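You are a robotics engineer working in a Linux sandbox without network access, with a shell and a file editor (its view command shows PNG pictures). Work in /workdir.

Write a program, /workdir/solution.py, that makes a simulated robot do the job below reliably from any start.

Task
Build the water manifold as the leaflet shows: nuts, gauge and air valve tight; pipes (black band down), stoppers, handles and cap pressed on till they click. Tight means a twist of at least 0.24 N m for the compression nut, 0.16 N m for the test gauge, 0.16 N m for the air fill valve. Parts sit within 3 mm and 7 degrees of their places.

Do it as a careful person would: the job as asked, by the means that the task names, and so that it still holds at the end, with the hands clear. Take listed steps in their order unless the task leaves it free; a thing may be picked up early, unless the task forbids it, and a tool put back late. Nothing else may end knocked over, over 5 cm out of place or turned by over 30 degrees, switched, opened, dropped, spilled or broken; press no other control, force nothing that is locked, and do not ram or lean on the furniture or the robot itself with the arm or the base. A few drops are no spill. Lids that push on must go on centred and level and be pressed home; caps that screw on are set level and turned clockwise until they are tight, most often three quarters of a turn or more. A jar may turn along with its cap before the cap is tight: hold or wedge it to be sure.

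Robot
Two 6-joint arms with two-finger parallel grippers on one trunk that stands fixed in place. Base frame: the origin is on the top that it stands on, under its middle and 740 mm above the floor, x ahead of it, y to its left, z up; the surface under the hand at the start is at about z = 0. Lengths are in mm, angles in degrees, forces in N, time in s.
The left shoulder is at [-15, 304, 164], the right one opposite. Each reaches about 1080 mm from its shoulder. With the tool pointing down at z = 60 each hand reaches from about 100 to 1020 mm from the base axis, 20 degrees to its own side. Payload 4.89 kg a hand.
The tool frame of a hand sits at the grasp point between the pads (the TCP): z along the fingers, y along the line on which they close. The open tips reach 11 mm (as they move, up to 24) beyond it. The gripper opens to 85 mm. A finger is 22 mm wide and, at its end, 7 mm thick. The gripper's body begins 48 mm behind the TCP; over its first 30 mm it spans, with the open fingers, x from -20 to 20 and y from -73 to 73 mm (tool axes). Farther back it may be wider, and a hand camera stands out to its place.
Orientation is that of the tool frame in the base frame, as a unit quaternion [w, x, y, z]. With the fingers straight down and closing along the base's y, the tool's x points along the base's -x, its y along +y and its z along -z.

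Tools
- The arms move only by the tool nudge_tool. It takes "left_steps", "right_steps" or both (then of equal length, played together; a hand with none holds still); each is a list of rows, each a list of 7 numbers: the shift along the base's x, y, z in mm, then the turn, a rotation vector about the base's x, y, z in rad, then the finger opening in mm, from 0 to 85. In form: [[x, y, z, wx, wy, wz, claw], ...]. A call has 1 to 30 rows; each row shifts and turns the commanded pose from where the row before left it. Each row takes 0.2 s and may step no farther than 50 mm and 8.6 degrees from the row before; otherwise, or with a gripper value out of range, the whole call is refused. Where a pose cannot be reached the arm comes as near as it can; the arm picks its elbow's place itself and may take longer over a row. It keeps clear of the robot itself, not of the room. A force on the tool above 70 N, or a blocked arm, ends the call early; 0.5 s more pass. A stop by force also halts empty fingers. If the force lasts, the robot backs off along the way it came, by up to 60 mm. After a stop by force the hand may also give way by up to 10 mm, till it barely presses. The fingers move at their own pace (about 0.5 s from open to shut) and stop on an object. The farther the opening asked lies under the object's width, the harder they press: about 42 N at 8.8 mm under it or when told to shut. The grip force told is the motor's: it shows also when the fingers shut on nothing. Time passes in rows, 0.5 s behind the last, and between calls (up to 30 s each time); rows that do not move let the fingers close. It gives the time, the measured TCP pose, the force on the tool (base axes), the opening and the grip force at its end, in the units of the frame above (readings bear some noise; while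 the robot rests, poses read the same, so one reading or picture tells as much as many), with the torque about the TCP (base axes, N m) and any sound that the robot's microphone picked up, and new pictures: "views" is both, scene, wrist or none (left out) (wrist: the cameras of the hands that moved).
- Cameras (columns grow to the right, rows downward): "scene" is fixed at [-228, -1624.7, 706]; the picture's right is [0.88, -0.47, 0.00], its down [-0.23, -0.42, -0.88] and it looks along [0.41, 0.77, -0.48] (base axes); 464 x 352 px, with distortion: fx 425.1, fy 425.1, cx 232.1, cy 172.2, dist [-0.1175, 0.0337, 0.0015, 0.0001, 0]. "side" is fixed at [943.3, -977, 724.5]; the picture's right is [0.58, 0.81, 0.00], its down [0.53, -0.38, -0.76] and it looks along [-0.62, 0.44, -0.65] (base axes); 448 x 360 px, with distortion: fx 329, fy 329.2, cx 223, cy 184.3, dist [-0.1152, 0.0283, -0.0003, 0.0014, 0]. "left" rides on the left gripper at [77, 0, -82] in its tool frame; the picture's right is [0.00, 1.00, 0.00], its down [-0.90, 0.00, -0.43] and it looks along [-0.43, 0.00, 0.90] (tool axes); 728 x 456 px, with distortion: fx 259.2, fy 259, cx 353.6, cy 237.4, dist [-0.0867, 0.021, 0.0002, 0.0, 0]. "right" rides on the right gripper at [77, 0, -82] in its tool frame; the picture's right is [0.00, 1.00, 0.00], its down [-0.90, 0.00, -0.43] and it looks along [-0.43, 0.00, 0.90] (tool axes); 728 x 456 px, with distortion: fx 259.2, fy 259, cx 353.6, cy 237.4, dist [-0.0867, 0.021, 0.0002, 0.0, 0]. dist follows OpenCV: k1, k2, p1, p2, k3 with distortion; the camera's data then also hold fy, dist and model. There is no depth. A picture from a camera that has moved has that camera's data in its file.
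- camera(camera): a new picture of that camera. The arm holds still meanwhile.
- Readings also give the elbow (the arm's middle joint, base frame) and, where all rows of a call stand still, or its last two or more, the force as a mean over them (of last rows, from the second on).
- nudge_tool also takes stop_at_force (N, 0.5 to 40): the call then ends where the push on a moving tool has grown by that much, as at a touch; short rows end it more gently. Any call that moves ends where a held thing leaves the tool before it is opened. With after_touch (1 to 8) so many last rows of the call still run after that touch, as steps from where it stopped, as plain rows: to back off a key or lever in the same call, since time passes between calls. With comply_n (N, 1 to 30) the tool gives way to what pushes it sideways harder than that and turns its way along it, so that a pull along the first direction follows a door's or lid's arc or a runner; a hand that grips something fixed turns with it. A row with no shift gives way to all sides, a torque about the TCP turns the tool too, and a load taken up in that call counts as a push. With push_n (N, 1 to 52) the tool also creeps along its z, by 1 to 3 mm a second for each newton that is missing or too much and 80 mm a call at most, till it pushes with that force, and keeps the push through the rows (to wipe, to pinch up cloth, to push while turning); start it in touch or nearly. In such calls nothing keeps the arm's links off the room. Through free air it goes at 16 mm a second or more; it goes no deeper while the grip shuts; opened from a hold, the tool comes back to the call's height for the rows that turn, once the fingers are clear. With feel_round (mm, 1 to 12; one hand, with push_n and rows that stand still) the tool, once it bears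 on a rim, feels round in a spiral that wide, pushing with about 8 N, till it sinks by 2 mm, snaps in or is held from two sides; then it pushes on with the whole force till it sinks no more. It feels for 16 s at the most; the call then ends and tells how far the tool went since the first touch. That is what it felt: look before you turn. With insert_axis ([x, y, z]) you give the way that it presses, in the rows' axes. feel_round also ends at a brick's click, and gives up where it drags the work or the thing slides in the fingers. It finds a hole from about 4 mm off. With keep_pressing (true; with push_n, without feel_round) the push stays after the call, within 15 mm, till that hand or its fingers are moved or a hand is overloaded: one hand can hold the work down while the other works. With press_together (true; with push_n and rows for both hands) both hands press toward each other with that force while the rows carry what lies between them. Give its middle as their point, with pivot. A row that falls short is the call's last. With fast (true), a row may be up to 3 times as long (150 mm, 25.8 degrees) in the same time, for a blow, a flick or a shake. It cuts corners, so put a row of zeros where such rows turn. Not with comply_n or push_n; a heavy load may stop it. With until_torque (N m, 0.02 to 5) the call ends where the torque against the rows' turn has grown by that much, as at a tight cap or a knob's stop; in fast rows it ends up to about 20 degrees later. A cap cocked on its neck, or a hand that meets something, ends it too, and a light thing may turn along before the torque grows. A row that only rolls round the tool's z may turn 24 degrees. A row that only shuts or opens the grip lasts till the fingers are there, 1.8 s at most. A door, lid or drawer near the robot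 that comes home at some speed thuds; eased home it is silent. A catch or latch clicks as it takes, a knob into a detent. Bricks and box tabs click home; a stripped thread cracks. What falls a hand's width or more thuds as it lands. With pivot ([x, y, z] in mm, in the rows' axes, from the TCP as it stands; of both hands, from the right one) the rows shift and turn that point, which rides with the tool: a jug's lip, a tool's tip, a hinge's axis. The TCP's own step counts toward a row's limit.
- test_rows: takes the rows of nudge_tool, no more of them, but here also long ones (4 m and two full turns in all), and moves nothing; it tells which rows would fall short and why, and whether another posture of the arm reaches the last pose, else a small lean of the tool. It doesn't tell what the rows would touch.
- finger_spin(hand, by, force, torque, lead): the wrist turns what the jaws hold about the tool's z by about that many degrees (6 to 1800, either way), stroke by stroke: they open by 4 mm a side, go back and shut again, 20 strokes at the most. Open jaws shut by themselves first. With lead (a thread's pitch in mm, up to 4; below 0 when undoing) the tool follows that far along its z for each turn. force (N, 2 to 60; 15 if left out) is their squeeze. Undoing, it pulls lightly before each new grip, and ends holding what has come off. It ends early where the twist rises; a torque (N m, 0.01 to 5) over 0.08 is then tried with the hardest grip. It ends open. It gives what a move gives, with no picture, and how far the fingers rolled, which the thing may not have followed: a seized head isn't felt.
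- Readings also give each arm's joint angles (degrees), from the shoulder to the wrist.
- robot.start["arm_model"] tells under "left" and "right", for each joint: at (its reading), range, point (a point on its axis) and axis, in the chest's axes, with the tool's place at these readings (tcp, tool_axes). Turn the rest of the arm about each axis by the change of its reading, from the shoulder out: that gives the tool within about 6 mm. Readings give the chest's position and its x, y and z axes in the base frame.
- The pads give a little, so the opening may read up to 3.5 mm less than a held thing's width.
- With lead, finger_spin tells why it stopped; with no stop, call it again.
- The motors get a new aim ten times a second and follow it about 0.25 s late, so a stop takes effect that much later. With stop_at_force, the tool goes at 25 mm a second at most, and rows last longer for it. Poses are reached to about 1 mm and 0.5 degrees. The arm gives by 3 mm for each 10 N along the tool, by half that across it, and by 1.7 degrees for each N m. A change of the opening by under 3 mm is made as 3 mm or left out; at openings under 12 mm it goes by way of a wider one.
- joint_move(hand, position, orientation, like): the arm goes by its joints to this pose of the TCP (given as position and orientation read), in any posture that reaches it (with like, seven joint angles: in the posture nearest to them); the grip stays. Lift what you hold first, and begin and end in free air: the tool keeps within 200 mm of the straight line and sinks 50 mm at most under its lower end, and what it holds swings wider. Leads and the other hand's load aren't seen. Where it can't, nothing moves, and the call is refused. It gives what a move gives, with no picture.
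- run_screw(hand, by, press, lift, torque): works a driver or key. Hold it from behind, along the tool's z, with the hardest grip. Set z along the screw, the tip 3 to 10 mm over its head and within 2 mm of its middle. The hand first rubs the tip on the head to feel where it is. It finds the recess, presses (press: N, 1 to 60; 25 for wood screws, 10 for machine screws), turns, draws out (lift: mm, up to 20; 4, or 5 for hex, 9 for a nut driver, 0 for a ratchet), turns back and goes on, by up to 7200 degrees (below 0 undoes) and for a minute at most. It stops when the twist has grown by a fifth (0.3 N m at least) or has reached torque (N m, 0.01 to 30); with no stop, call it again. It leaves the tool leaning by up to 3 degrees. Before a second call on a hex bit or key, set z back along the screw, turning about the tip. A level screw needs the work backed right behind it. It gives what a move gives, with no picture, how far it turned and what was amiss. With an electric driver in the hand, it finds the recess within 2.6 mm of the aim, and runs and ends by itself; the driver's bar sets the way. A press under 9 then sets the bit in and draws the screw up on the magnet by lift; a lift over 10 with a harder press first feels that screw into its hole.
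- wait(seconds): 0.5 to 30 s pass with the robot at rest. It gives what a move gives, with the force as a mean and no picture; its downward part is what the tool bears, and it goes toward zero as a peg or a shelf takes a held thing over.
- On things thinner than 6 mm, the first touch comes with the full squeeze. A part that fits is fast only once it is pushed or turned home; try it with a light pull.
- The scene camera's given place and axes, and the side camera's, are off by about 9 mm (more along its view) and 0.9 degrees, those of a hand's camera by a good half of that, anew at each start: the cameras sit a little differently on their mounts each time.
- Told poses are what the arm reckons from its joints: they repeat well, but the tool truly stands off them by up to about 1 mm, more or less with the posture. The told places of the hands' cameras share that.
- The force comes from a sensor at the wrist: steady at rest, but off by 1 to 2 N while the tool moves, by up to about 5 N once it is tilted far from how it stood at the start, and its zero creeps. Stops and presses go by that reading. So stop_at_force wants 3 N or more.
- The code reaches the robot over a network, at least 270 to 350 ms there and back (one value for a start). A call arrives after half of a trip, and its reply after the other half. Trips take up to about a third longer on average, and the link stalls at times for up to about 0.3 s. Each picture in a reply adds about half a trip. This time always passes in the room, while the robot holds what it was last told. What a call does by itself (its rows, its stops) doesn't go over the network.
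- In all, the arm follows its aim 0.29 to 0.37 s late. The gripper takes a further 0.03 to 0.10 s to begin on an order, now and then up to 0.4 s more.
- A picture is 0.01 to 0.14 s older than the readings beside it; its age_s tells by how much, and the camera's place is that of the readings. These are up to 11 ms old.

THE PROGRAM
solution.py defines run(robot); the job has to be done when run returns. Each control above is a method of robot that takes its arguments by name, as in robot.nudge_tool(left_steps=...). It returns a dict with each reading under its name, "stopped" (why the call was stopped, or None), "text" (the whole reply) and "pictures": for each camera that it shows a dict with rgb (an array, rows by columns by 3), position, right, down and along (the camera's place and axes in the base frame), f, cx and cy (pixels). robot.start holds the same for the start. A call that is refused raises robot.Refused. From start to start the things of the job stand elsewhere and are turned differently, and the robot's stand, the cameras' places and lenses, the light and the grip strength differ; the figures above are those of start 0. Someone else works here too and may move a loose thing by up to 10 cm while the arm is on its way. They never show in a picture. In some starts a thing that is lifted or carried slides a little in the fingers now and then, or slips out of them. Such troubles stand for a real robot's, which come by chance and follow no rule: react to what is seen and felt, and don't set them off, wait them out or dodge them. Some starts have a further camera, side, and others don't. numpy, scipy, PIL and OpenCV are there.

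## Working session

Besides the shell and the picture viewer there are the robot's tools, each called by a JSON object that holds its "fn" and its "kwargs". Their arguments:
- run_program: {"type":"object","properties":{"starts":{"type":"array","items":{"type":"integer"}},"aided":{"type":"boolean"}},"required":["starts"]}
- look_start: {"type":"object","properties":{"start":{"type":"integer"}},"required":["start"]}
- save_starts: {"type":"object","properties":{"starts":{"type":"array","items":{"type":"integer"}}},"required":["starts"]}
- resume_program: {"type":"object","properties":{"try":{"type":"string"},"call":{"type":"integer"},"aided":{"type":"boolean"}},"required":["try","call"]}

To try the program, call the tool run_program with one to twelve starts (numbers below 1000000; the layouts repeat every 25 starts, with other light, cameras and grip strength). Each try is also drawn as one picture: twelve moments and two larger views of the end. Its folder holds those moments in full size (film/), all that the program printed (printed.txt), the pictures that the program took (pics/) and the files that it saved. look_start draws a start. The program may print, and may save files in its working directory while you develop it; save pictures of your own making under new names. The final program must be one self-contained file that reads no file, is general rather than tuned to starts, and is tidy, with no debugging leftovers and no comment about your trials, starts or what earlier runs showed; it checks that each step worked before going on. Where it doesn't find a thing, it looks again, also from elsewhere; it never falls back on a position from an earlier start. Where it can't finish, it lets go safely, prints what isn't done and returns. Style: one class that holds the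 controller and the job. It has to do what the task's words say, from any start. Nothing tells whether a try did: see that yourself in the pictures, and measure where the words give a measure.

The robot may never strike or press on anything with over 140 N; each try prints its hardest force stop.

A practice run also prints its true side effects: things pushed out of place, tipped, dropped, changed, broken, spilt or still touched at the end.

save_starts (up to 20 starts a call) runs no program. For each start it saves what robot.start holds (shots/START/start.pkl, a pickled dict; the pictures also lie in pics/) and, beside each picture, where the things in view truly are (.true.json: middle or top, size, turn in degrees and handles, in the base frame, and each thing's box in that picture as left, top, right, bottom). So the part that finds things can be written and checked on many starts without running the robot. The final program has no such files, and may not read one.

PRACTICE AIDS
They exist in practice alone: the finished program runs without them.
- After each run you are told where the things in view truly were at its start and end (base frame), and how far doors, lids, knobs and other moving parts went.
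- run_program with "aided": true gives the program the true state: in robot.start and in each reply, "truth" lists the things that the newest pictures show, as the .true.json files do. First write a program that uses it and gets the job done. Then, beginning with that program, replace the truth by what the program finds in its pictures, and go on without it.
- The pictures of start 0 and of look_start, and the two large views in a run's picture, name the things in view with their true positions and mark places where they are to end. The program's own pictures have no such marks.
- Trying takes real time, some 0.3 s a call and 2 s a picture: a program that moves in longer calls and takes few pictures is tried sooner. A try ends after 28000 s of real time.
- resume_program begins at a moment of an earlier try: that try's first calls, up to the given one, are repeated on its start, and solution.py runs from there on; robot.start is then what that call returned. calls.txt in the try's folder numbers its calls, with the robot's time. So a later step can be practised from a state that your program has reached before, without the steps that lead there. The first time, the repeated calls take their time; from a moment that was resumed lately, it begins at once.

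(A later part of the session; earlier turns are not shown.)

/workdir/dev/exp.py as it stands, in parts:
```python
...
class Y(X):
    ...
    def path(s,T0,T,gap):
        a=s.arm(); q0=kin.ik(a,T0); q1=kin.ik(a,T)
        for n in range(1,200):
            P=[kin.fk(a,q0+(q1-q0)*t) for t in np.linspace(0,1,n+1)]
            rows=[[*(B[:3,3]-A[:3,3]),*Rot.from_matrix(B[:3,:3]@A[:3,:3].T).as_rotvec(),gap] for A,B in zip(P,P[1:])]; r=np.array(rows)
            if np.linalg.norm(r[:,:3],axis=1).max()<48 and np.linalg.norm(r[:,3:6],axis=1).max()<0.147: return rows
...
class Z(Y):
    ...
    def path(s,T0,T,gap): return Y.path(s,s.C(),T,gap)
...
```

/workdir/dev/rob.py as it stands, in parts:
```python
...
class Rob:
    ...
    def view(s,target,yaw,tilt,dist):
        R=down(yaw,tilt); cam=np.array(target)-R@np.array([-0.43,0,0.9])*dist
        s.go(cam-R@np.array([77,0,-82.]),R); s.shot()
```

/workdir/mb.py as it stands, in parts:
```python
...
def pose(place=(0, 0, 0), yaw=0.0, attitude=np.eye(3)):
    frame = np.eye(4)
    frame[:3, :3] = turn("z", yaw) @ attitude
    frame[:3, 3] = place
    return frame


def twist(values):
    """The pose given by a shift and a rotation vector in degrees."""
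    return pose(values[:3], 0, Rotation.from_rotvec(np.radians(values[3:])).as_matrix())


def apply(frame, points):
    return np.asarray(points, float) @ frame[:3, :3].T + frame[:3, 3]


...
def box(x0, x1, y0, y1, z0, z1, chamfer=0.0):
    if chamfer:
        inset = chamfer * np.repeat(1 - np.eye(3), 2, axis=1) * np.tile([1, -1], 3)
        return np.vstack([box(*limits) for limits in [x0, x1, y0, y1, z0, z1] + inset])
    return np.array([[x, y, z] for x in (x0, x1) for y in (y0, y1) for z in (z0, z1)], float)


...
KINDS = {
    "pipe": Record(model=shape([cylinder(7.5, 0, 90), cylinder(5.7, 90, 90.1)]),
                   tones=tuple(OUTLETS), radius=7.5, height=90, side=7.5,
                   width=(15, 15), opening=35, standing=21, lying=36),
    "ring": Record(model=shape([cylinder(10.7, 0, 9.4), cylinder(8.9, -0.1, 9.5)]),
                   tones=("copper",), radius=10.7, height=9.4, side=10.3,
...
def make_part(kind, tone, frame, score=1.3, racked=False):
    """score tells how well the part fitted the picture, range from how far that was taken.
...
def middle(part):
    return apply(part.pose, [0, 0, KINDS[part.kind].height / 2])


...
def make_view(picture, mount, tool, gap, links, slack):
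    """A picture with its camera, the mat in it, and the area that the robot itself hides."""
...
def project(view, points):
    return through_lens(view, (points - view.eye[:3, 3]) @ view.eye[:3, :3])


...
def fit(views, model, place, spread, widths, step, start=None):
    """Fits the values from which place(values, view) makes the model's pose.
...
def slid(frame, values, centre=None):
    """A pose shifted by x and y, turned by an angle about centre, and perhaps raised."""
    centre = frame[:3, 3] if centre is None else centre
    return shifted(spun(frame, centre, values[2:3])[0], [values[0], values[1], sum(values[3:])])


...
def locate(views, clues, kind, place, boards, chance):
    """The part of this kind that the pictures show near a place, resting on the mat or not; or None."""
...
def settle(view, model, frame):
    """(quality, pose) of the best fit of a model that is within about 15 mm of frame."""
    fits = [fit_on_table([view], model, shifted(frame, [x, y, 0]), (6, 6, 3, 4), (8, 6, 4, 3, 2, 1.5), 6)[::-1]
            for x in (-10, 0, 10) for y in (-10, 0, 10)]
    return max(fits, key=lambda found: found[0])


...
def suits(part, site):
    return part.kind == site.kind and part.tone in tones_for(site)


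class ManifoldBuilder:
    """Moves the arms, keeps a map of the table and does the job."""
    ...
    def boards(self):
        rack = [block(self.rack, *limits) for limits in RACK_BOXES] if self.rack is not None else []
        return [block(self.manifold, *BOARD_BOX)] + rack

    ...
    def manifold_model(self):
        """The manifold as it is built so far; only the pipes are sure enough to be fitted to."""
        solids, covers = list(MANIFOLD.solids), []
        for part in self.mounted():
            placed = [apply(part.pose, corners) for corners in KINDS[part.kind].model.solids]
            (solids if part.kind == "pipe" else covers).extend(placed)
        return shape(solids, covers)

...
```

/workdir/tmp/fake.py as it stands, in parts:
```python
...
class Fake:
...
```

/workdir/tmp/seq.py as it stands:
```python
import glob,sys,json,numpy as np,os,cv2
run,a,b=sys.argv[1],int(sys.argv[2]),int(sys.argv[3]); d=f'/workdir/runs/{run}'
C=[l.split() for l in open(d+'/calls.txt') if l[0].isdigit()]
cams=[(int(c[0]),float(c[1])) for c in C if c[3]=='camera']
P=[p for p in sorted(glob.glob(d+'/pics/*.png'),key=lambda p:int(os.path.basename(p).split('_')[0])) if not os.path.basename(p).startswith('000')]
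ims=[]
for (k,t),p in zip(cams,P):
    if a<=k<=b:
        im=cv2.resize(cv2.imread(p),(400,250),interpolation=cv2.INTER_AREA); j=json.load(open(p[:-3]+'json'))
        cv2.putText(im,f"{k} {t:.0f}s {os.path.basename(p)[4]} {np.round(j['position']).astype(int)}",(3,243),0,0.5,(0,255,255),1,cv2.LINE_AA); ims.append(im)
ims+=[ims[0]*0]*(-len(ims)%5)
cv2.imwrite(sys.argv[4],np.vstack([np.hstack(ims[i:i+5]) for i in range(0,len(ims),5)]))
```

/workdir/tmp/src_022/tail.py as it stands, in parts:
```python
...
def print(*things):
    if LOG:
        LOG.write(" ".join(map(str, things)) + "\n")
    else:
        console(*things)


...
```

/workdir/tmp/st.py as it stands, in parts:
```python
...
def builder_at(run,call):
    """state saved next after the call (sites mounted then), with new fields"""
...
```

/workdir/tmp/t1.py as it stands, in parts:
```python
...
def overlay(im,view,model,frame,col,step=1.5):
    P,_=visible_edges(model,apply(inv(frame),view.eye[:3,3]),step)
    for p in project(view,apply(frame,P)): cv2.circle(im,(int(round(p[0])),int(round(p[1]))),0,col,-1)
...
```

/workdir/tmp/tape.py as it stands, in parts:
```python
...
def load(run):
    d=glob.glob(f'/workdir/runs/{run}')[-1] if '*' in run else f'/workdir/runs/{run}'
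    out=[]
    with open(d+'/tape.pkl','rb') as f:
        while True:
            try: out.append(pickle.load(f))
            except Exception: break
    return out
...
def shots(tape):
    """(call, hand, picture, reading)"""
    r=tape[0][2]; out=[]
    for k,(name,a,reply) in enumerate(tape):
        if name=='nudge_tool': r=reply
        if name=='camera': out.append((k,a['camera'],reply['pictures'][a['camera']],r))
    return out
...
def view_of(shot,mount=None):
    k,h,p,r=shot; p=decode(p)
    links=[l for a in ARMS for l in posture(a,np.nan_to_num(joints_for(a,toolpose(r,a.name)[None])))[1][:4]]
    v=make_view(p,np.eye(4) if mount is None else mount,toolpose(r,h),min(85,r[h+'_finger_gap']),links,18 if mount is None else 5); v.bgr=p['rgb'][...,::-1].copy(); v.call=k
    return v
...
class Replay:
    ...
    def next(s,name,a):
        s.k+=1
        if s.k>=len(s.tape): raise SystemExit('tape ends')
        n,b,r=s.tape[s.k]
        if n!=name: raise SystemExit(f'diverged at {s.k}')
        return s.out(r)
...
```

```bash
cd /workdir/tmp; cat > gv.py <<'E'
from st import *
s_,c_=np.sin(np.radians(25.46)),np.cos(np.radians(25.46))
CAM=pose([77,0,-82],0,np.array([[0,1,0],[-c_,0,-s_],[-s_,0,c_]]).T)
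def pics(run):
    d=f'/workdir/runs/{run}'
    C=[l.split() for l in open(d+'/calls.txt') if l[0].isdigit()]
    cams=[int(c[0]) for c in C if c[3]=='camera']
    P=[p for p in sorted(glob.glob(d+'/pics/*.png'),key=lambda p:int(os.path.basename(p).split('_')[0])) if not os.path.basename(p).startswith('000')]
    return dict(zip(cams,P))
def vw(path,mount=None):
    p=json.load(open(path[:-3]+'json')); p['rgb']=cv2.imread(path)[...,::-1].copy()
    a,_,b=np.linalg.svd(np.array([p[k] for k in('right','down','along')]).T); told=pose(p['position'],0,a@b)
    v=make_view(p,np.eye(4) if mount is None else mount,told@inv(CAM),85,[],18 if mount is None else 5); v.bgr=p['rgb'][...,::-1].copy(); return v
def built(manifold,rack,upto):
    b=mb.ManifoldBuilder(Fake(0)); b.manifold=manifold; b.rack=rack; b.loose=[]; b.easel=None
    for s in b.sites[:upto]:
        s.part=make_part(s.kind,s.tone,pose([s.x,s.y,{'ring':68,'nut':59}.get(s.kind,s.seat)]))
    return b
def calib(b,paths):
    model,marks=b.manifold_model(),box(-150,150,-57,57,0,60); spread=np.array([10,10,3,4,4,4,.6,.6,.6]); sights=[]
    def place(values,view): return view.told@inv(twist(values[3:]))@inv(view.told)@slid(b.manifold,values[:3])
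    def misses(values): return np.concatenate([values/spread]+[(apply(place(values,v),marks)-apply(F,marks)).ravel() for v,F in sights])
    for p in paths:
        v=vw(p); guess=settle(v,model,b.manifold)[1]
        values,q=fit([v],model,lambda t,_:guess@twist(t),(5,5,5,1,1,1),(8,6,4,3,2,1.5),5)
        if q>0.45: sights.append((v,guess@twist(values)))
    values,q=fit([v for v,_ in sights],model,place,spread,(4,3,2,1.5,1.5),4,least_squares(misses,np.zeros(9)).x)
    print('calib',len(sights),values.round(2),round(q,2)); b.manifold=slid(b.manifold,values[:3]); return twist(values[3:])
def case(name):
    if name=='442':
        P=pics('022_start442'); b=built(pose([277,-89,0],-90),pose([299,242,0],86),15)
        m=calib(b,[P[k] for k in P if 488<=k<=499 and 'left' in P[k]][:4]); b=built(b.manifold,b.rack,17)
        sets=[(604,606,608),(621,623,625),(638,640,642),(654,656,658),(671,673,675),(687,689,691),(704,706,708)]; c=[120,128,22]
    else:
        P=pics('022_start438'); b=built(pose([230,-33,0],-84),pose([275,243,0],98),0)
        m=calib(b,[P[k] for k in P if 5<=k<=22][1:5]); b=built(b.manifold,b.rack,17)
        sets=[(604,606,609),(621,623,626)]; c=[370,51,22]
    return b,[[vw(P[k],m) for k in s] for s in sets],np.array(c,float)
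if __name__=='__main__':
    ims=[]
    for name in ('442','438'):
        b,sets,c=case(name); site=b.sites[-1]
        for views in sets:
            clues=[b.clues(v,site) for v in views]; made=[]; orig=mb.make_part
            def spy(*a,**k): made.append(orig(*a,**k)); return made[-1]
            mb.make_part=spy; part=locate(views,clues,'gauge',c,b.boards(),b.chance); mb.make_part=orig
            print(name,part and (middle(part).round(1),part.pose[:3,2].round(2),round(part.score,2),part.stray))
            for p in made: print('      ',middle(p).round(1),p.pose[:3,2].round(2),round(p.score,2),p.stray)
            for v,cl in zip(views,clues):
                h=55; x0,y0=np.clip(project(v,middle(part) if part else c).astype(int)-h,0,[728-2*h,456-2*h]); z=2
                im=cv2.resize(v.bgr[y0:y0+2*h,x0:x0+2*h],None,fx=z,fy=z,interpolation=cv2.INTER_CUBIC); m=cv2.resize(((cl[y0:y0+2*h,x0:x0+2*h]+1)*110).astype(np.uint8),None,fx=z,fy=z,interpolation=0)
                if part: overlay(im,v,KINDS['gauge'].model,part.pose,(255,255,0),1.5,z,(x0,y0))
                ims.append(np.hstack([im,np.dstack([m]*3)]))
    cv2.imwrite('c.png',np.vstack([np.hstack(ims[i:i+3]) for i in (0,3,18,21,24)]))
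E
OMP_NUM_THREADS=1 python gv.py
```

```text
Traceback (most recent call last):
  File "/workdir/tmp/gv.py", line 42, in <module>
    b,sets,c=case(name); site=b.sites[-1]
             ~~~~^^^^^^
  File "/workdir/tmp/gv.py", line 32, in case
    m=calib(b,[P[k] for k in P if 488<=k<=499 and 'left' in P[k]][:4]); b=built(b.manifold,b.rack,17)
  File "/workdir/tmp/gv.py", line 24, in calib
    v=vw(p); guess=settle(v,model,b.manifold)[1]
  File "/workdir/tmp/gv.py", line 13, in vw
    v=make_view(p,np.eye(4) if mount is None else mount,told@inv(CAM),85,[],18 if mount is None else 5); v.bgr=p['rgb'][...,::-1].copy(); return v
  File "/workdir/mb.py", line 354, in make_view
    mask_robot(view, slack)
    ~~~~~~~~~~^^^^^^^^^^^^^
  File "/workdir/mb.py", line 360, in mask_robot
    (centres,), radii = beads(view.links)
                        ~~~~~^^^^^^^^^^^^
  File "/workdir/mb.py", line 900, in beads
    return np.stack(centres, 1), np.array(radii)
           ~~~~~~~~^^^^^^^^^^^^
ValueError: need at least one array to stack
```

View /workdir/tmp/c.png

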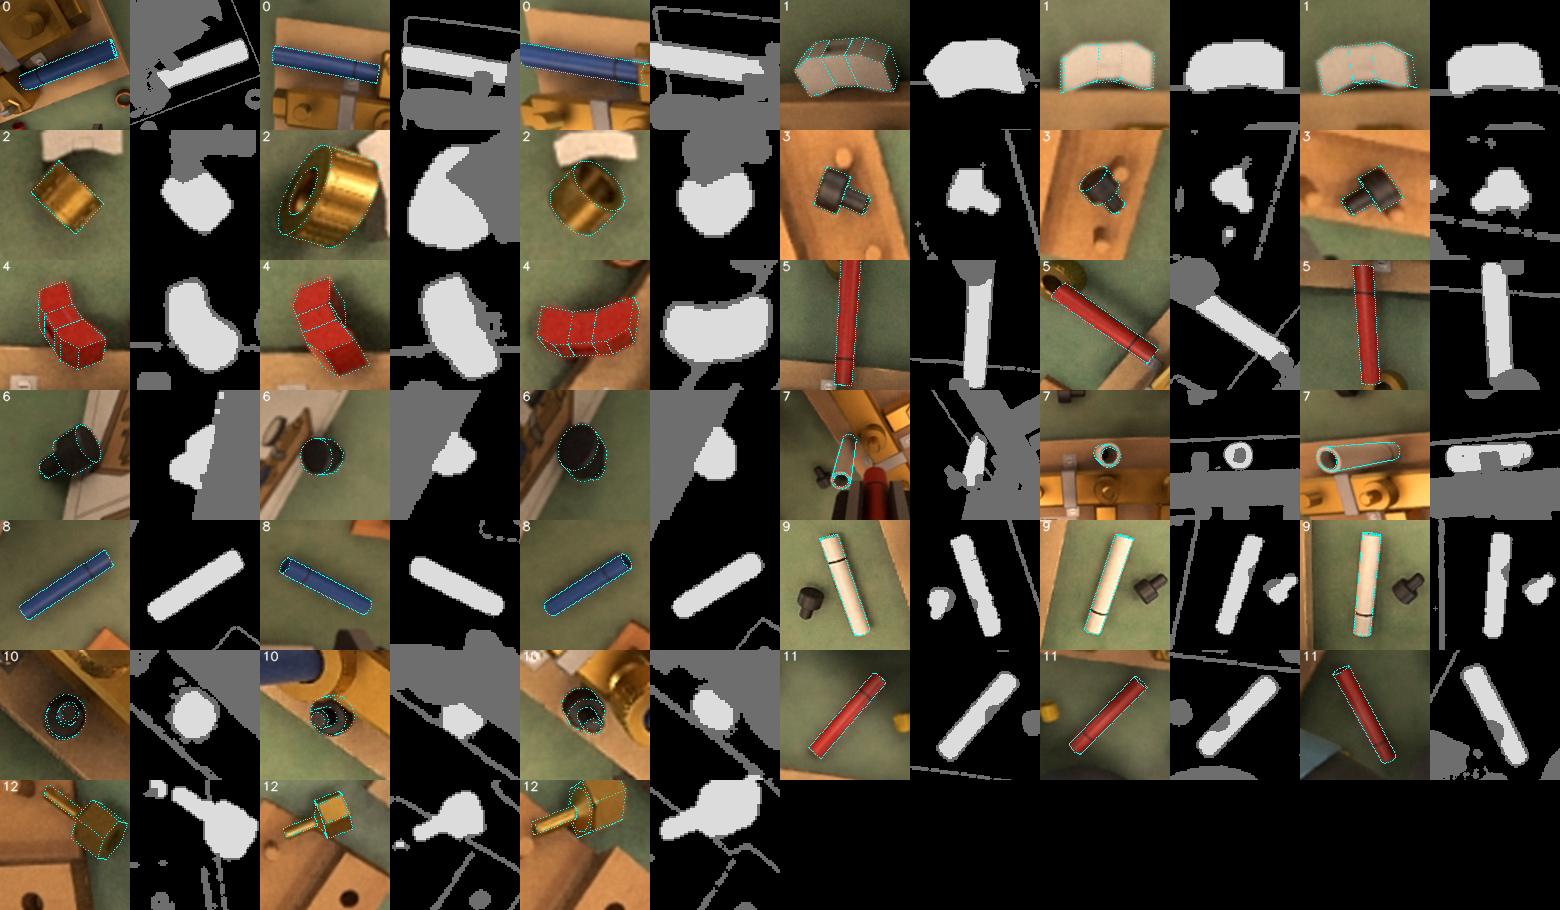

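```bash
cd /workdir/tmp; sed -i 's/,85,\[\],18 if/,85,posture(ARMS[0],np.nan_to_num(joints_for(ARMS[0],pose([200,-900,320],0,down(0))[None])))[1][:2],18 if/' gv.py; rm -f c.png; OMP_NUM_THREADS=1 python gv.py
```

```text
calib 4 [ 0.64 -0.33  0.16  6.31  1.62  3.07  0.5   0.19  0.43] 0.64
442 (array([131.9, 119.6,  21.7]), array([0., 0., 1.]), np.float64(0.96), False)
       [131.3 119.5  44.3] [ 0.02  0.02 -1.  ] 0.74 True
       [131.8 119.7  22.2] [ 0.   -0.01  1.  ] 0.98 True
       [131.9 119.6  21.7] [0. 0. 1.] 0.96 False
442 (array([130.4, 119.8,  21.7]), array([0., 0., 1.]), np.float64(0.99), False)
       [130.  119.4  46.3] [ 0.1   0.07 -0.99] 0.77 True
       [130.3 119.8  22. ] [0. 0. 1.] 0.99 True
       [130.4 119.8  21.7] [0. 0. 1.] 0.99 False
442 None
442 (array([130.4, 120.1,  22.1]), array([ 0.01, -0.01,  1.  ]), np.float64(1.0), True)
       [130.4 120.1  22.1] [ 0.01 -0.01  1.  ] 1.0 True
442 (array([129.3, 118.2,  21.7]), array([0., 0., 1.]), np.float64(1.03), False)
       [129.3 118.2  21.7] [0. 0. 1.] 1.03 False
442 (array([129.9, 118.5,  21.7]), array([0., 0., 1.]), np.float64(1.01), False)
       [130.4 119.2  46.4] [-0.05 -0.1  -0.99] 0.77 True
       [130.  118.5  22.3] [-0.01  0.    1.  ] 1.03 True
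       [129.9 118.5  21.7] [0. 0. 1.] 1.01 False
442 (array([130.7, 119.1,  22. ]), array([-0.01, -0.  ,  1.  ]), np.float64(1.01), True)
       [129.6 119.3  46.8] [ 0.21 -0.01 -0.98] 0.74 True
       [130.7 119.1  22. ] [-0.01 -0.    1.  ] 1.01 True
calib 4 [ 0.18 -0.19 -0.21 -2.32 -1.72 -4.86 -0.1   0.05 -0.41] 0.68
438 (array([369.8,  50.1,  21.8]), array([ 0.  , -0.01,  1.  ]), np.float64(1.0), True)
       [370.3  49.9  44. ] [-0.06  0.   -1.  ] 0.74 True
       [369.8  50.1  21.8] [ 0.   -0.01  1.  ] 1.0 True
438 (array([370.3,  49.7,  21.9]), array([-0.01,  0.06,  1.  ]), np.float64(0.87), True)
       [371.   49.2  45.1] [-0.04  0.05 -1.  ] 0.77 True
       [370.3  49.7  21.9] [-0.01  0.06  1.  ] 0.87 True
```

View /workdir/tmp/c.png

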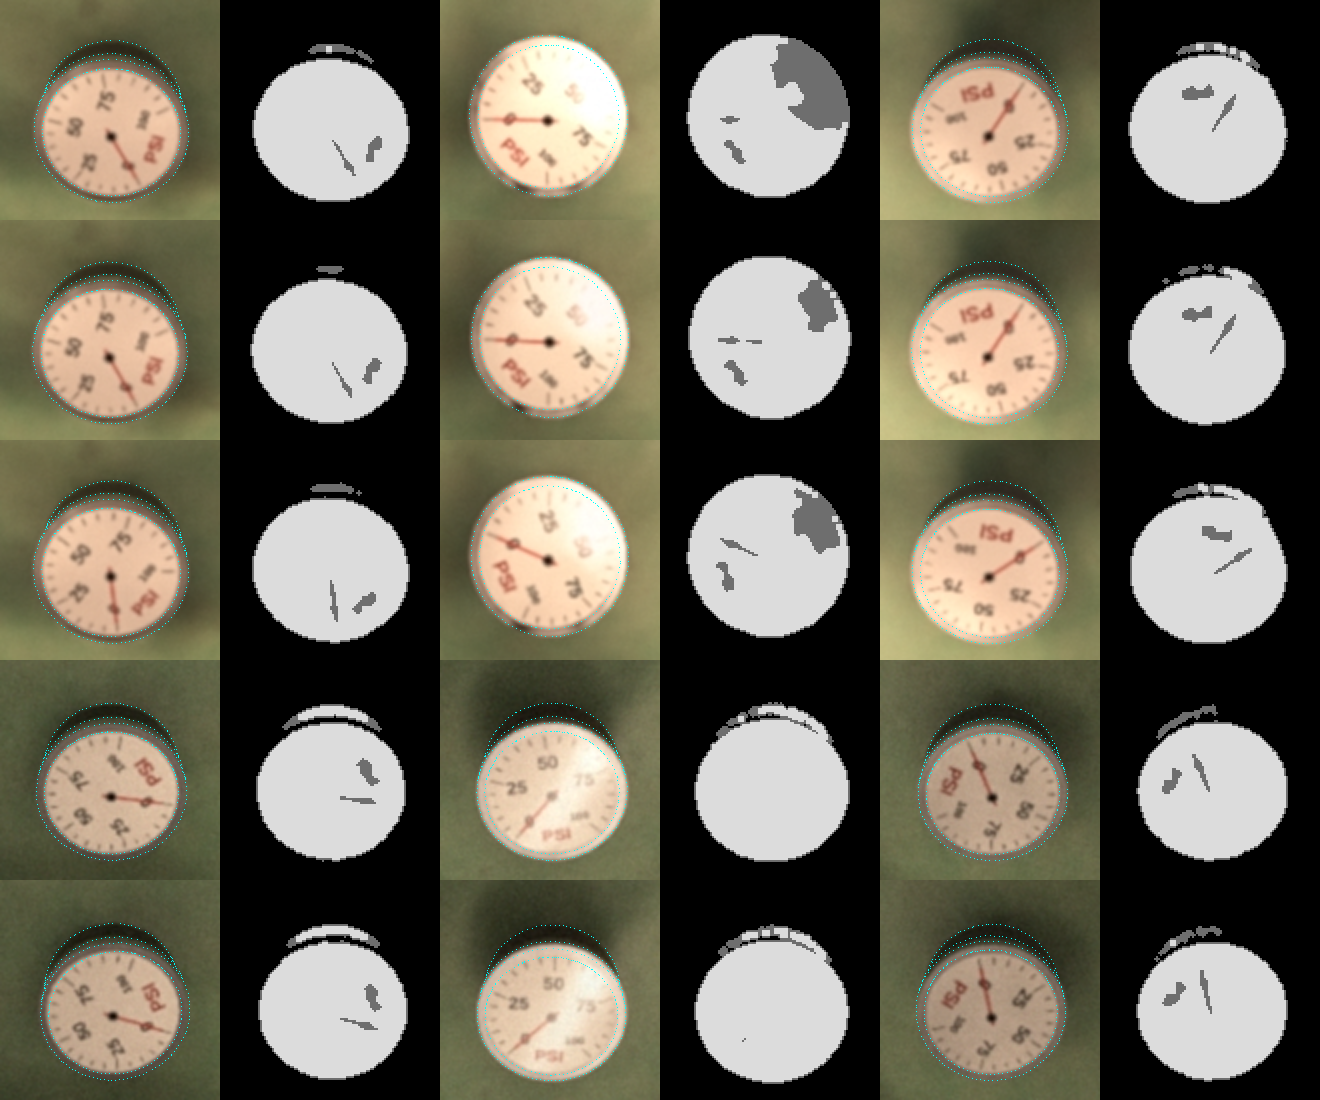

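```bash
cd /workdir; sed -n 583,625p runs/022_start442/calls.txt | awk '{printf "%s:%s:%s ", $1,$2,substr($4,1,1)}'; echo; sed -n 170,228p src/p2.py; sed -n 354,398p src/p2.py; python tmp/seq.py 022_start442 340 600 tmp/s442.png
```

```text
583:1648.4:n 584:1648.8:c 585:1650.4:n 586:1652.7:n 587:1657.4:n 588:1658.7:n 589:1660.5:n 590:1661.7:n 591:1663.2:n 592:1663.5:c 593:1665.2:n 594:1667.5:n 595:1672.2:n 596:1673.5:n 597:1675.3:n 598:1676.5:n 599:1681.5:n 600:1682.8:n 601:1684.9:n 602:1686.5:n 603:1689.2:n 604:1689.6:c 605:1694.5:n 606:1694.8:c 607:1702.5:n 608:1702.8:c 609:1710.2:n 610:1710.6:c 611:1712.3:n 612:1713.5:n 613:1717.9:n 614:1720.1:n 615:1721.5:n 616:1723.3:n 617:1724.6:n 618:1727.1:n 619:1728.7:n 620:1733.2:n 621:1733.5:c 622:1738.5:n 623:1738.8:c 624:1746.4:n 625:1746.8:c 
    def sensed(self, what):
        return np.array(self.reading[f"{self.arm.name}_{what}"])

    def play(self, rows, **options):
        rows = np.array(rows, float).tolist()
        self.reading = self.robot.nudge_tool(**{f"{self.arm.name}_steps": rows}, **options)
        self.arm.gap, self.arm.parked = round(rows[-1][6]), False
        self.clicks += any(sound in str(self.reading.get("heard")) for sound in ("snap", "click"))
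        return self.reading["stopped"]

    def follow(self, tools, gap=None, last_gap=None, step=STEP, **options):
        """Sets the gap and moves in straight lines through the poses; tells whether the tool got to the last."""
        arm, rows, poses = self.arm, [], []
        gap = arm.gap if gap is None else gap
        if gap != arm.gap:
            rows, poses = [[0] * 6 + [gap]], [arm.command]
        for a, b in zip([arm.command, *tools], tools):
            rotation = Rotation.from_matrix(b[:3, :3] @ a[:3, :3].T).as_rotvec()
            count = int(max(norm(b[:3, 3] - a[:3, 3]) / step, np.degrees(norm(rotation)) / STEP_ANGLE)) + 1
            row = np.r_[(b[:3, 3] - a[:3, 3]) / count, rotation / count, gap]
            rows += [row] * count
            poses += [pose(a[:3, 3] + k * row[:3], 0, Rotation.from_rotvec(k * row[3:6]).as_matrix() @ a[:3, :3])
                      for k in range(1, count + 1)]
        if last_gap not in (None, gap):
            rows, poses = rows + [[0] * 6 + [last_gap]], poses + poses[-1:]
        for first in range(0, len(rows), 30):
            stopped = self.play(rows[first:first + 30], **options)
            arm.command = poses[first:first + 30][-1]
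            distance, angle = apart(arm.command, self.measured(arm))
            if stopped or distance > 1.2 or angle > 1:
                aim, arm.command = arm.command, self.measured(arm)
                if not stopped and "out of reach" in self.reading["text"] and (distance > 3 or angle > 2):
                    arm.shunned.append(aim)
                    return False
                if stopped:
                    return False
        return True

    def grip(self, gap):
        self.play([[0] * 6 + [gap]])

    def push(self, force, **options):
        """Presses straight down from where the tool is."""
        rows = [[0] * 6 + [self.arm.gap]] * (1 if options else 8)
        self.play(rows, push_n=force, insert_axis=[0, 0, -1], **options)
        self.arm.command = self.measured(self.arm)

    def align(self, tool):
        """Moves to a pose and takes up what is left of the error."""
        arrived = self.follow([tool])
        if arrived and norm((self.measured(self.arm) - tool)[:2, 3]) > 0.55:
            self.arm.command = self.measured(self.arm)
            arrived = self.follow([tool])
        return arrived

    def holds(self, width):
        return width[0] - 3.6 < self.sensed("finger_gap") < width[1] + 2

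    # ------------------------------------------------------------ room to move
    def travel(self, goal, gap=None):
        """Goes to a pose by a free way; the fingers narrow first, if they can, and widen last."""
        arm = self.arm
        gap = arm.gap if gap is None else gap
        for _ in range(3):
            narrow = gap < arm.gap and self.clearance(arm, arm.command, gap) > 1
            on_way = gap if narrow else arm.gap
            way = self.route(goal, on_way, ROOMY, 0) or self.route(goal, on_way, ROOMY / 2, 25)
            if way is None:
                arm.shunned.append(goal)
                return False
            start = arm.command
            if self.follow(way, on_way, gap):
                return True
            if arm.load and not self.holds(arm.load.width):
                return False
            if self.reading["stopped"]:
                self.back_out([start, *way])
        return False

    def back_out(self, way):
        """Goes back a little along a way on which the arm has met something, and shuns that place."""
        met = np.argmin(sum(apart(np.array(way), self.arm.command)))
        self.follow(way[max(met - 2, 0):max(met, 1)][::-1])
        self.arm.shunned += way[max(met, 1):met + 2]
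        self.knocks += 1
        if self.knocks > 4:
            raise RuntimeError("the arm keeps meeting something that it doesn't see")

    def park(self):
        """Swings the arm to its own side or, where its shoulder can't pass, raises it."""
        arm = self.arm
        arm.parked = arm.parked or any(self.travel(goal) for goal in posture(arm, PARKED)[0])
        if not arm.parked:
            raise RuntimeError(f"the {arm.name} arm finds no way to a resting place")

    def use(self, arm):
        """Makes this the working arm, with the other out of its way and its camera measured."""
        if not arm.other.parked:
            self.arm = arm.other
            self.park()
        self.arm = arm
        if not arm.calibrated and self.manifold is not None:
            self.calibrate()
```

View /workdir/tmp/s442.png

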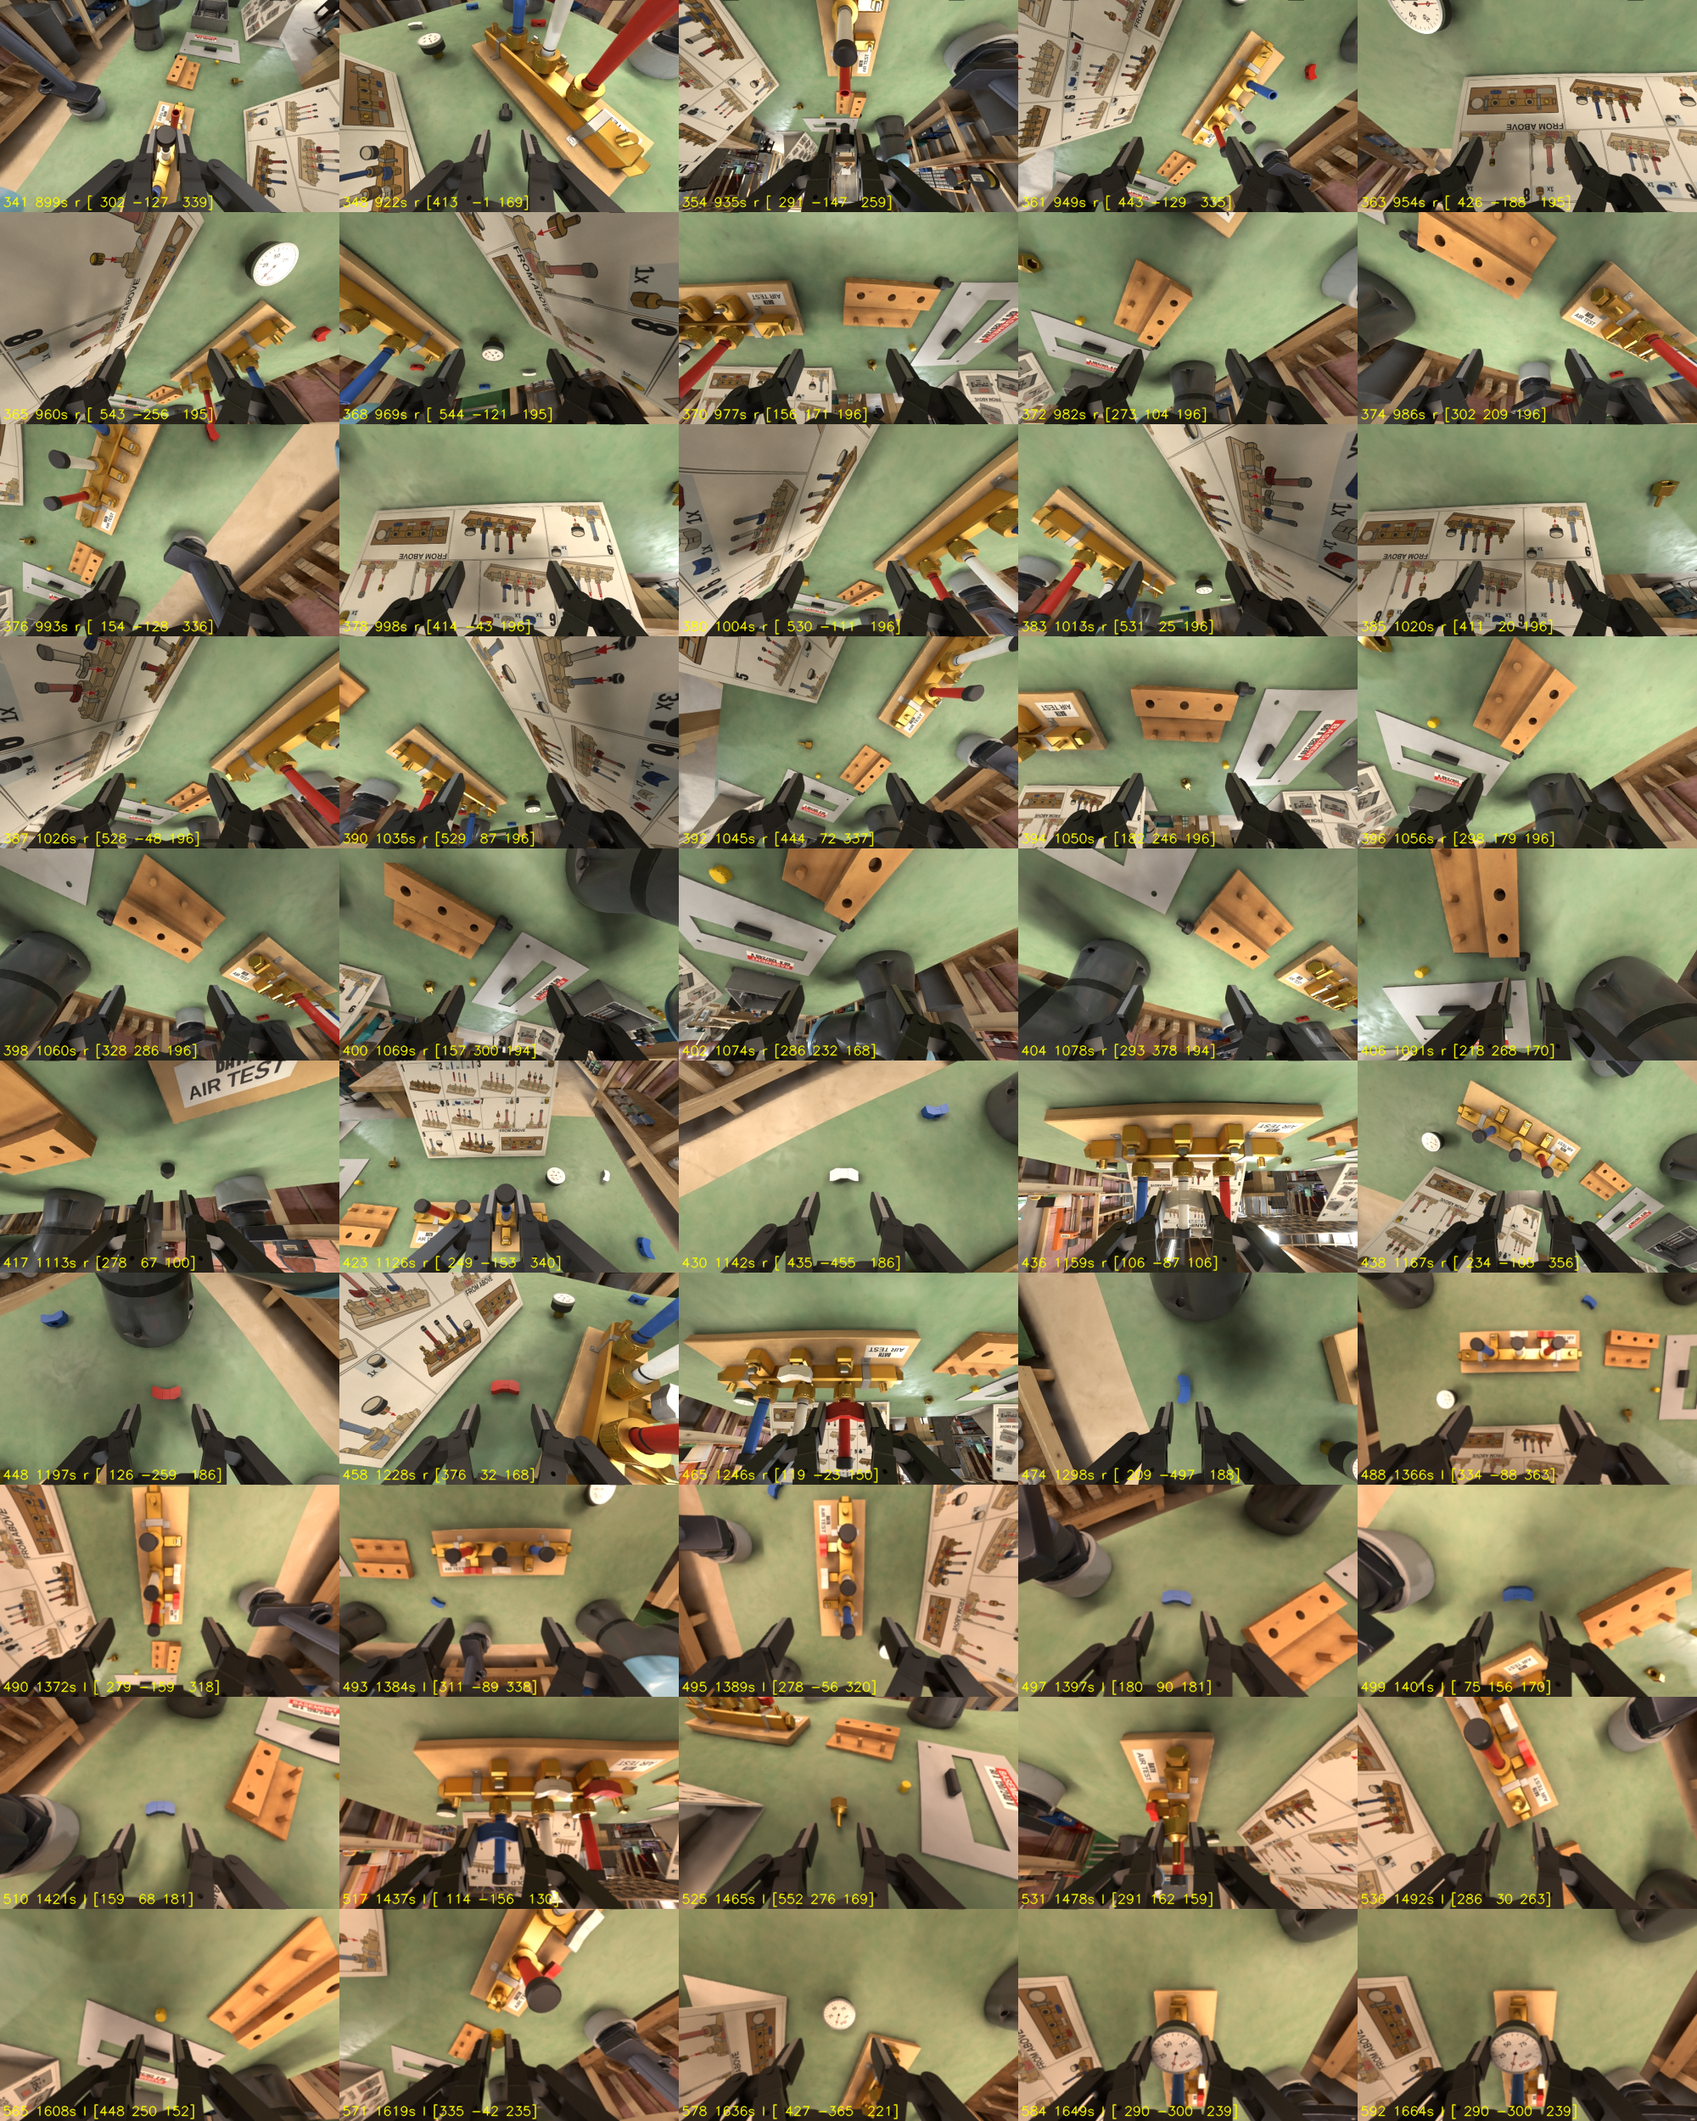

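```bash
cd /workdir/tmp; ls ../runs/013_start229 | tr '\n' ' '; ls ../runs/013_start229/pics | wc -l; for r in ../runs/01[4-9]_* ../runs/02[01]_*; do n=$(grep -c "STRAY" $r/log.txt 2>/dev/null); e=$(grep -c "^< examine = True" $r/log.txt 2>/dev/null); [ "${e:-0}" != 0 ] && echo "$(basename $r) stray=$n examined=$e tape=$(ls $r/tape.pkl 2>/dev/null | wc -l) pics=$(ls $r/pics 2>/dev/null | wc -l)"; done; df -h /workdir | tail -1
```

```text
calls.txt end.pkl film.png log.txt printed.txt solution.py state_151.pkl state_172.pkl state_39.pkl state_507.pkl state_542.pkl state_576.pkl state_589.pkl survey.pkl 0
014_start250 stray=0 examined=2 tape=0 pics=0
014_start252 stray=30 examined=27 tape=0 pics=0
014_start253 stray=18 examined=7 tape=0 pics=0
014_start256 stray=54 examined=34 tape=0 pics=0
014_start258 stray=12 examined=8 tape=0 pics=0
014_start262 stray=141 examined=38 tape=0 pics=0
014_start263 stray=19 examined=22 tape=0 pics=0
014_start265 stray=18 examined=10 tape=0 pics=0
014_start267 stray=0 examined=5 tape=0 pics=0
014_start270 stray=18 examined=10 tape=0 pics=0
014_start271 stray=18 examined=11 tape=0 pics=0
014_start274 stray=0 examined=10 tape=0 pics=0
015_start303 stray=6 examined=2 tape=1 pics=0
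015_start304 stray=0 examined=16 tape=0 pics=0
015_start307 stray=0 examined=18 tape=0 pics=0
015_start308 stray=0 examined=1 tape=1 pics=0
015_start313 stray=0 examined=2 tape=1 pics=0
015_start315 stray=12 examined=3 tape=1 pics=0
015_start317 stray=0 examined=3 tape=0 pics=0
015_start321 stray=0 examined=16 tape=0 pics=0
015_start323 stray=0 examined=2 tape=1 pics=0
015_start324 stray=0 examined=2 tape=1 pics=0
016_start330 stray=0 examined=1 tape=1 pics=0
016_start331 stray=0 examined=2 tape=1 pics=0
016_start332 stray=0 examined=1 tape=1 pics=0
016_start334 stray=0 examined=1 tape=1 pics=0
016_start335 stray=0 examined=1 tape=1 pics=0
016_start337 stray=6 examined=4 tape=1 pics=0
019_start343 stray=0 examined=3 tape=1 pics=0
019_start344 stray=0 examined=1 tape=1 pics=0
019_start352 stray=0 examined=1 tape=1 pics=0
019_start353 stray=0 examined=1 tape=1 pics=0
019_start357 stray=0 examined=2 tape=1 pics=0
019_start358 stray=0 examined=3 tape=1 pics=0
019_start365 stray=0 examined=2 tape=1 pics=0
019_start380 stray=0 examined=1 tape=1 pics=0
019_start382 stray=0 examined=2 tape=1 pics=0
021_start345 stray=0 examined=1 tape=1 pics=138
021_start348 stray=0 examined=2 tape=1 pics=138
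021_start363 stray=0 examined=1 tape=1 pics=142
021_start383 stray=6 examined=4 tape=1 pics=158
021_start403 stray=0 examined=1 tape=1 pics=138
021_start405 stray=0 examined=1 tape=1 pics=136
021_start407 stray=0 examined=1 tape=1 pics=138
/dev/vda        252G  6.4G   75G   8% /
ls: cannot access '../runs/013_start229/pics': No such file or directory
```

```bash
cd /workdir/tmp; cat > gv3.py <<'E'
from gv2 import *
def job(d):
    run=os.path.basename(d)
    if not os.path.exists(d+'/tape.pkl'): return
    L=open(d+'/log.txt').read().split('\n'); S=None; prior=None
    for i,l in enumerate(L):
        m=re.match(r'\s*manifold \[([-\d.]+) ([-\d.]+) [-\d.]+ yaw ([-\d.]+)',l)
        if m: prior=pose([float(m[1]),float(m[2]),0],float(m[3]))
        m=re.match(r'> examine\(([\w ]+?),? \[([^\]]+)\]',l)
        if not m: continue
        j=next(k for k in range(i,len(L)) if L[k].startswith('< examine')); ks=[int(re.match(r'\s+#(\d+)',x)[1]) for x in L[i:j] if x.endswith('picture')]
        was=L[j].split()[3]
        if len(ks)<2 or (was=='False' and (i%3)): continue
        S=S or {s[0]:s for s in shots(load(run))}; b=builder_at(run,ks[0]); b.manifold=prior; c=np.array(m[2].split(),float); site=[s for s in b.sites if s.name==m[1]][0]
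        b.loose=[p for p in b.loose if not suits(p,site) or (was=='False' and norm(middle(p)-c)>0) and site.kind in('nut','ring','stopper')]
        arm=[a for a in b.arms if a.name==S[ks[0]][1]][0]
        if not arm.calibrated: arm=[a for a in builder_at(run,ks[0]+200).arms if a.name==arm.name][0]
        views=[view_of(S[k],arm.mount) for k in ks]; clues=[b.clues(v,site) for v in views]
        r=[show(Fn[k](views,clues,site.kind,c,b.boards(),np.random.default_rng(1))) for k in('old','all')]
        print(run,ks[0],site.name,was,*r,'' if r[0].split('/')[0]==r[1].split('/')[0] else '<<<<',flush=True)
if __name__=='__main__':
    with Pool(2) as p: p.map(job,sorted(glob.glob('/workdir/runs/01[5-9]_*')+glob.glob('/workdir/runs/021_*')),1)
E
OMP_NUM_THREADS=1 timeout 570 python gv3.py 2>&1 | tail -110
```

```text
015_start303 409 white handle True lying:7/0.0/0.88 lying:7/0.0/0.88 
015_start308 522 valve True lying:12/0.0/1.10 lying:12/0.0/1.10 
015_start313 401 white handle True inver:10/-1.0/0.93 inver:10/-1.0/0.94 
015_start303 553 gauge True STRAY:21/1.0/0.87 STRAY:21/1.0/0.87 
015_start313 438 white handle True lying:7/0.0/0.84 lying:7/0.0/0.84 
015_start315 27 white pipe True STRAY:53/-1.0/0.86 STRAY:53/-1.0/0.86 
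015_start323 95 blue ring True stand:5/1.0/1.26 stand:5/1.0/1.26 
015_start315 45 white pipe True stand:45/1.0/0.83 stand:45/1.0/0.83 
015_start323 109 blue ring True stand:5/1.0/1.27 stand:5/1.0/1.27 
015_start315 63 white pipe True stand:45/1.0/0.93 stand:45/1.0/0.93 
016_start330 413 red handle True lying:7/0.0/1.13 lying:7/0.0/1.13 
015_start324 478 valve True lying:12/0.0/1.04 lying:12/0.0/1.04 
016_start331 234 red nut True stand:11/1.0/1.25 stand:11/1.0/1.25 
015_start324 540 gauge True stand:22/1.0/1.03 stand:22/1.0/1.03 
016_start331 418 white handle True lying:7/0.0/1.02 lying:7/0.0/1.02 
016_start334 345 blue stopper True lying:10/0.0/0.93 lying:10/0.0/0.93 
016_start332 337 red stopper True lying:10/0.0/0.87 lying:10/0.0/0.87 
016_start335 110 white nut True stand:11/1.0/1.16 stand:11/1.0/1.16 
016_start337 336 white stopper True inver:14/-1.0/1.08 inver:14/-1.0/1.08 
019_start343 235 red nut True inver:11/-1.0/1.21 inver:11/-1.0/1.21 
016_start337 346 white stopper True lying:10/0.0/1.02 lying:10/0.0/1.02 
019_start343 297 blue nut True inver:11/-1.0/1.13 inver:11/-1.0/1.13 
016_start337 511 valve True STRAY:10/-0.3/0.98 STRAY:10/-0.3/0.98 
019_start343 444 white handle True lying:7/0.0/0.90 lying:7/0.0/0.90 
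019_start344 387 white handle True lying:7/0.0/0.97 lying:7/0.0/0.97 
016_start337 529 valve True lying:12/0.0/0.98 lying:12/0.0/0.98 
019_start352 108 red ring True stand:5/1.0/1.21 stand:5/1.0/1.21 
019_start353 374 white handle True lying:7/0.0/0.93 lying:7/0.0/0.93 
019_start357 246 red nut True inver:11/-1.0/1.18 inver:11/-1.0/1.18 
019_start358 350 red stopper True lying:10/0.0/1.04 lying:10/0.0/1.04 
019_start358 518 valve False None None 
019_start357 367 red stopper True lying:10/0.0/1.13 lying:10/0.0/1.13 
019_start365 487 blue handle True lying:7/0.0/0.98 lying:7/0.0/0.98 
019_start358 524 valve True lying:12/0.0/1.12 lying:12/0.0/1.12 
019_start365 537 valve True lying:12/0.0/1.00 lying:12/0.0/1.00 
019_start358 606 gauge True STRAY:44/-1.0/0.84 stand:22/1.0/1.05 <<<<
019_start380 467 valve True lying:12/0.0/0.98 lying:12/0.0/0.98 
019_start382 129 blue ring True stand:5/1.0/1.25 stand:5/1.0/1.25 
021_start345 230 red nut True inver:11/-1.0/1.16 inver:11/-1.0/1.16 
019_start382 378 red stopper True lying:10/0.0/1.10 lying:10/0.0/1.10 
021_start349 496 valve False None None 
021_start348 284 blue nut True inver:11/-1.0/1.07 inver:11/-1.0/1.07 
021_start349 510 valve False None None 
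021_start348 343 white stopper True lying:10/0.0/0.90 lying:10/0.0/0.90 
021_start349 638 valve False None None 
021_start363 96 blue ring True stand:5/1.0/1.14 stand:5/1.0/1.14 
021_start349 652 valve False None None 
021_start383 456 valve True lying:12/0.0/0.98 lying:12/0.0/0.98 
021_start349 682 valve False None None 
021_start383 478 valve True STRAY:22/1.0/0.75 STRAY:22/1.0/0.75 
021_start349 707 valve False None None 
021_start383 496 valve True lying:12/0.0/0.99 lying:12/0.0/0.99 
021_start403 330 white stopper True lying:10/0.0/1.00 lying:10/0.0/1.00 
021_start383 511 valve True lying:12/0.0/0.98 lying:12/0.0/0.98 
021_start405 135 white nut True inver:11/-1.0/1.17 inver:11/-1.0/1.17 
021_start407 476 blue handle True lying:7/0.0/1.06 lying:7/0.0/1.06 
```

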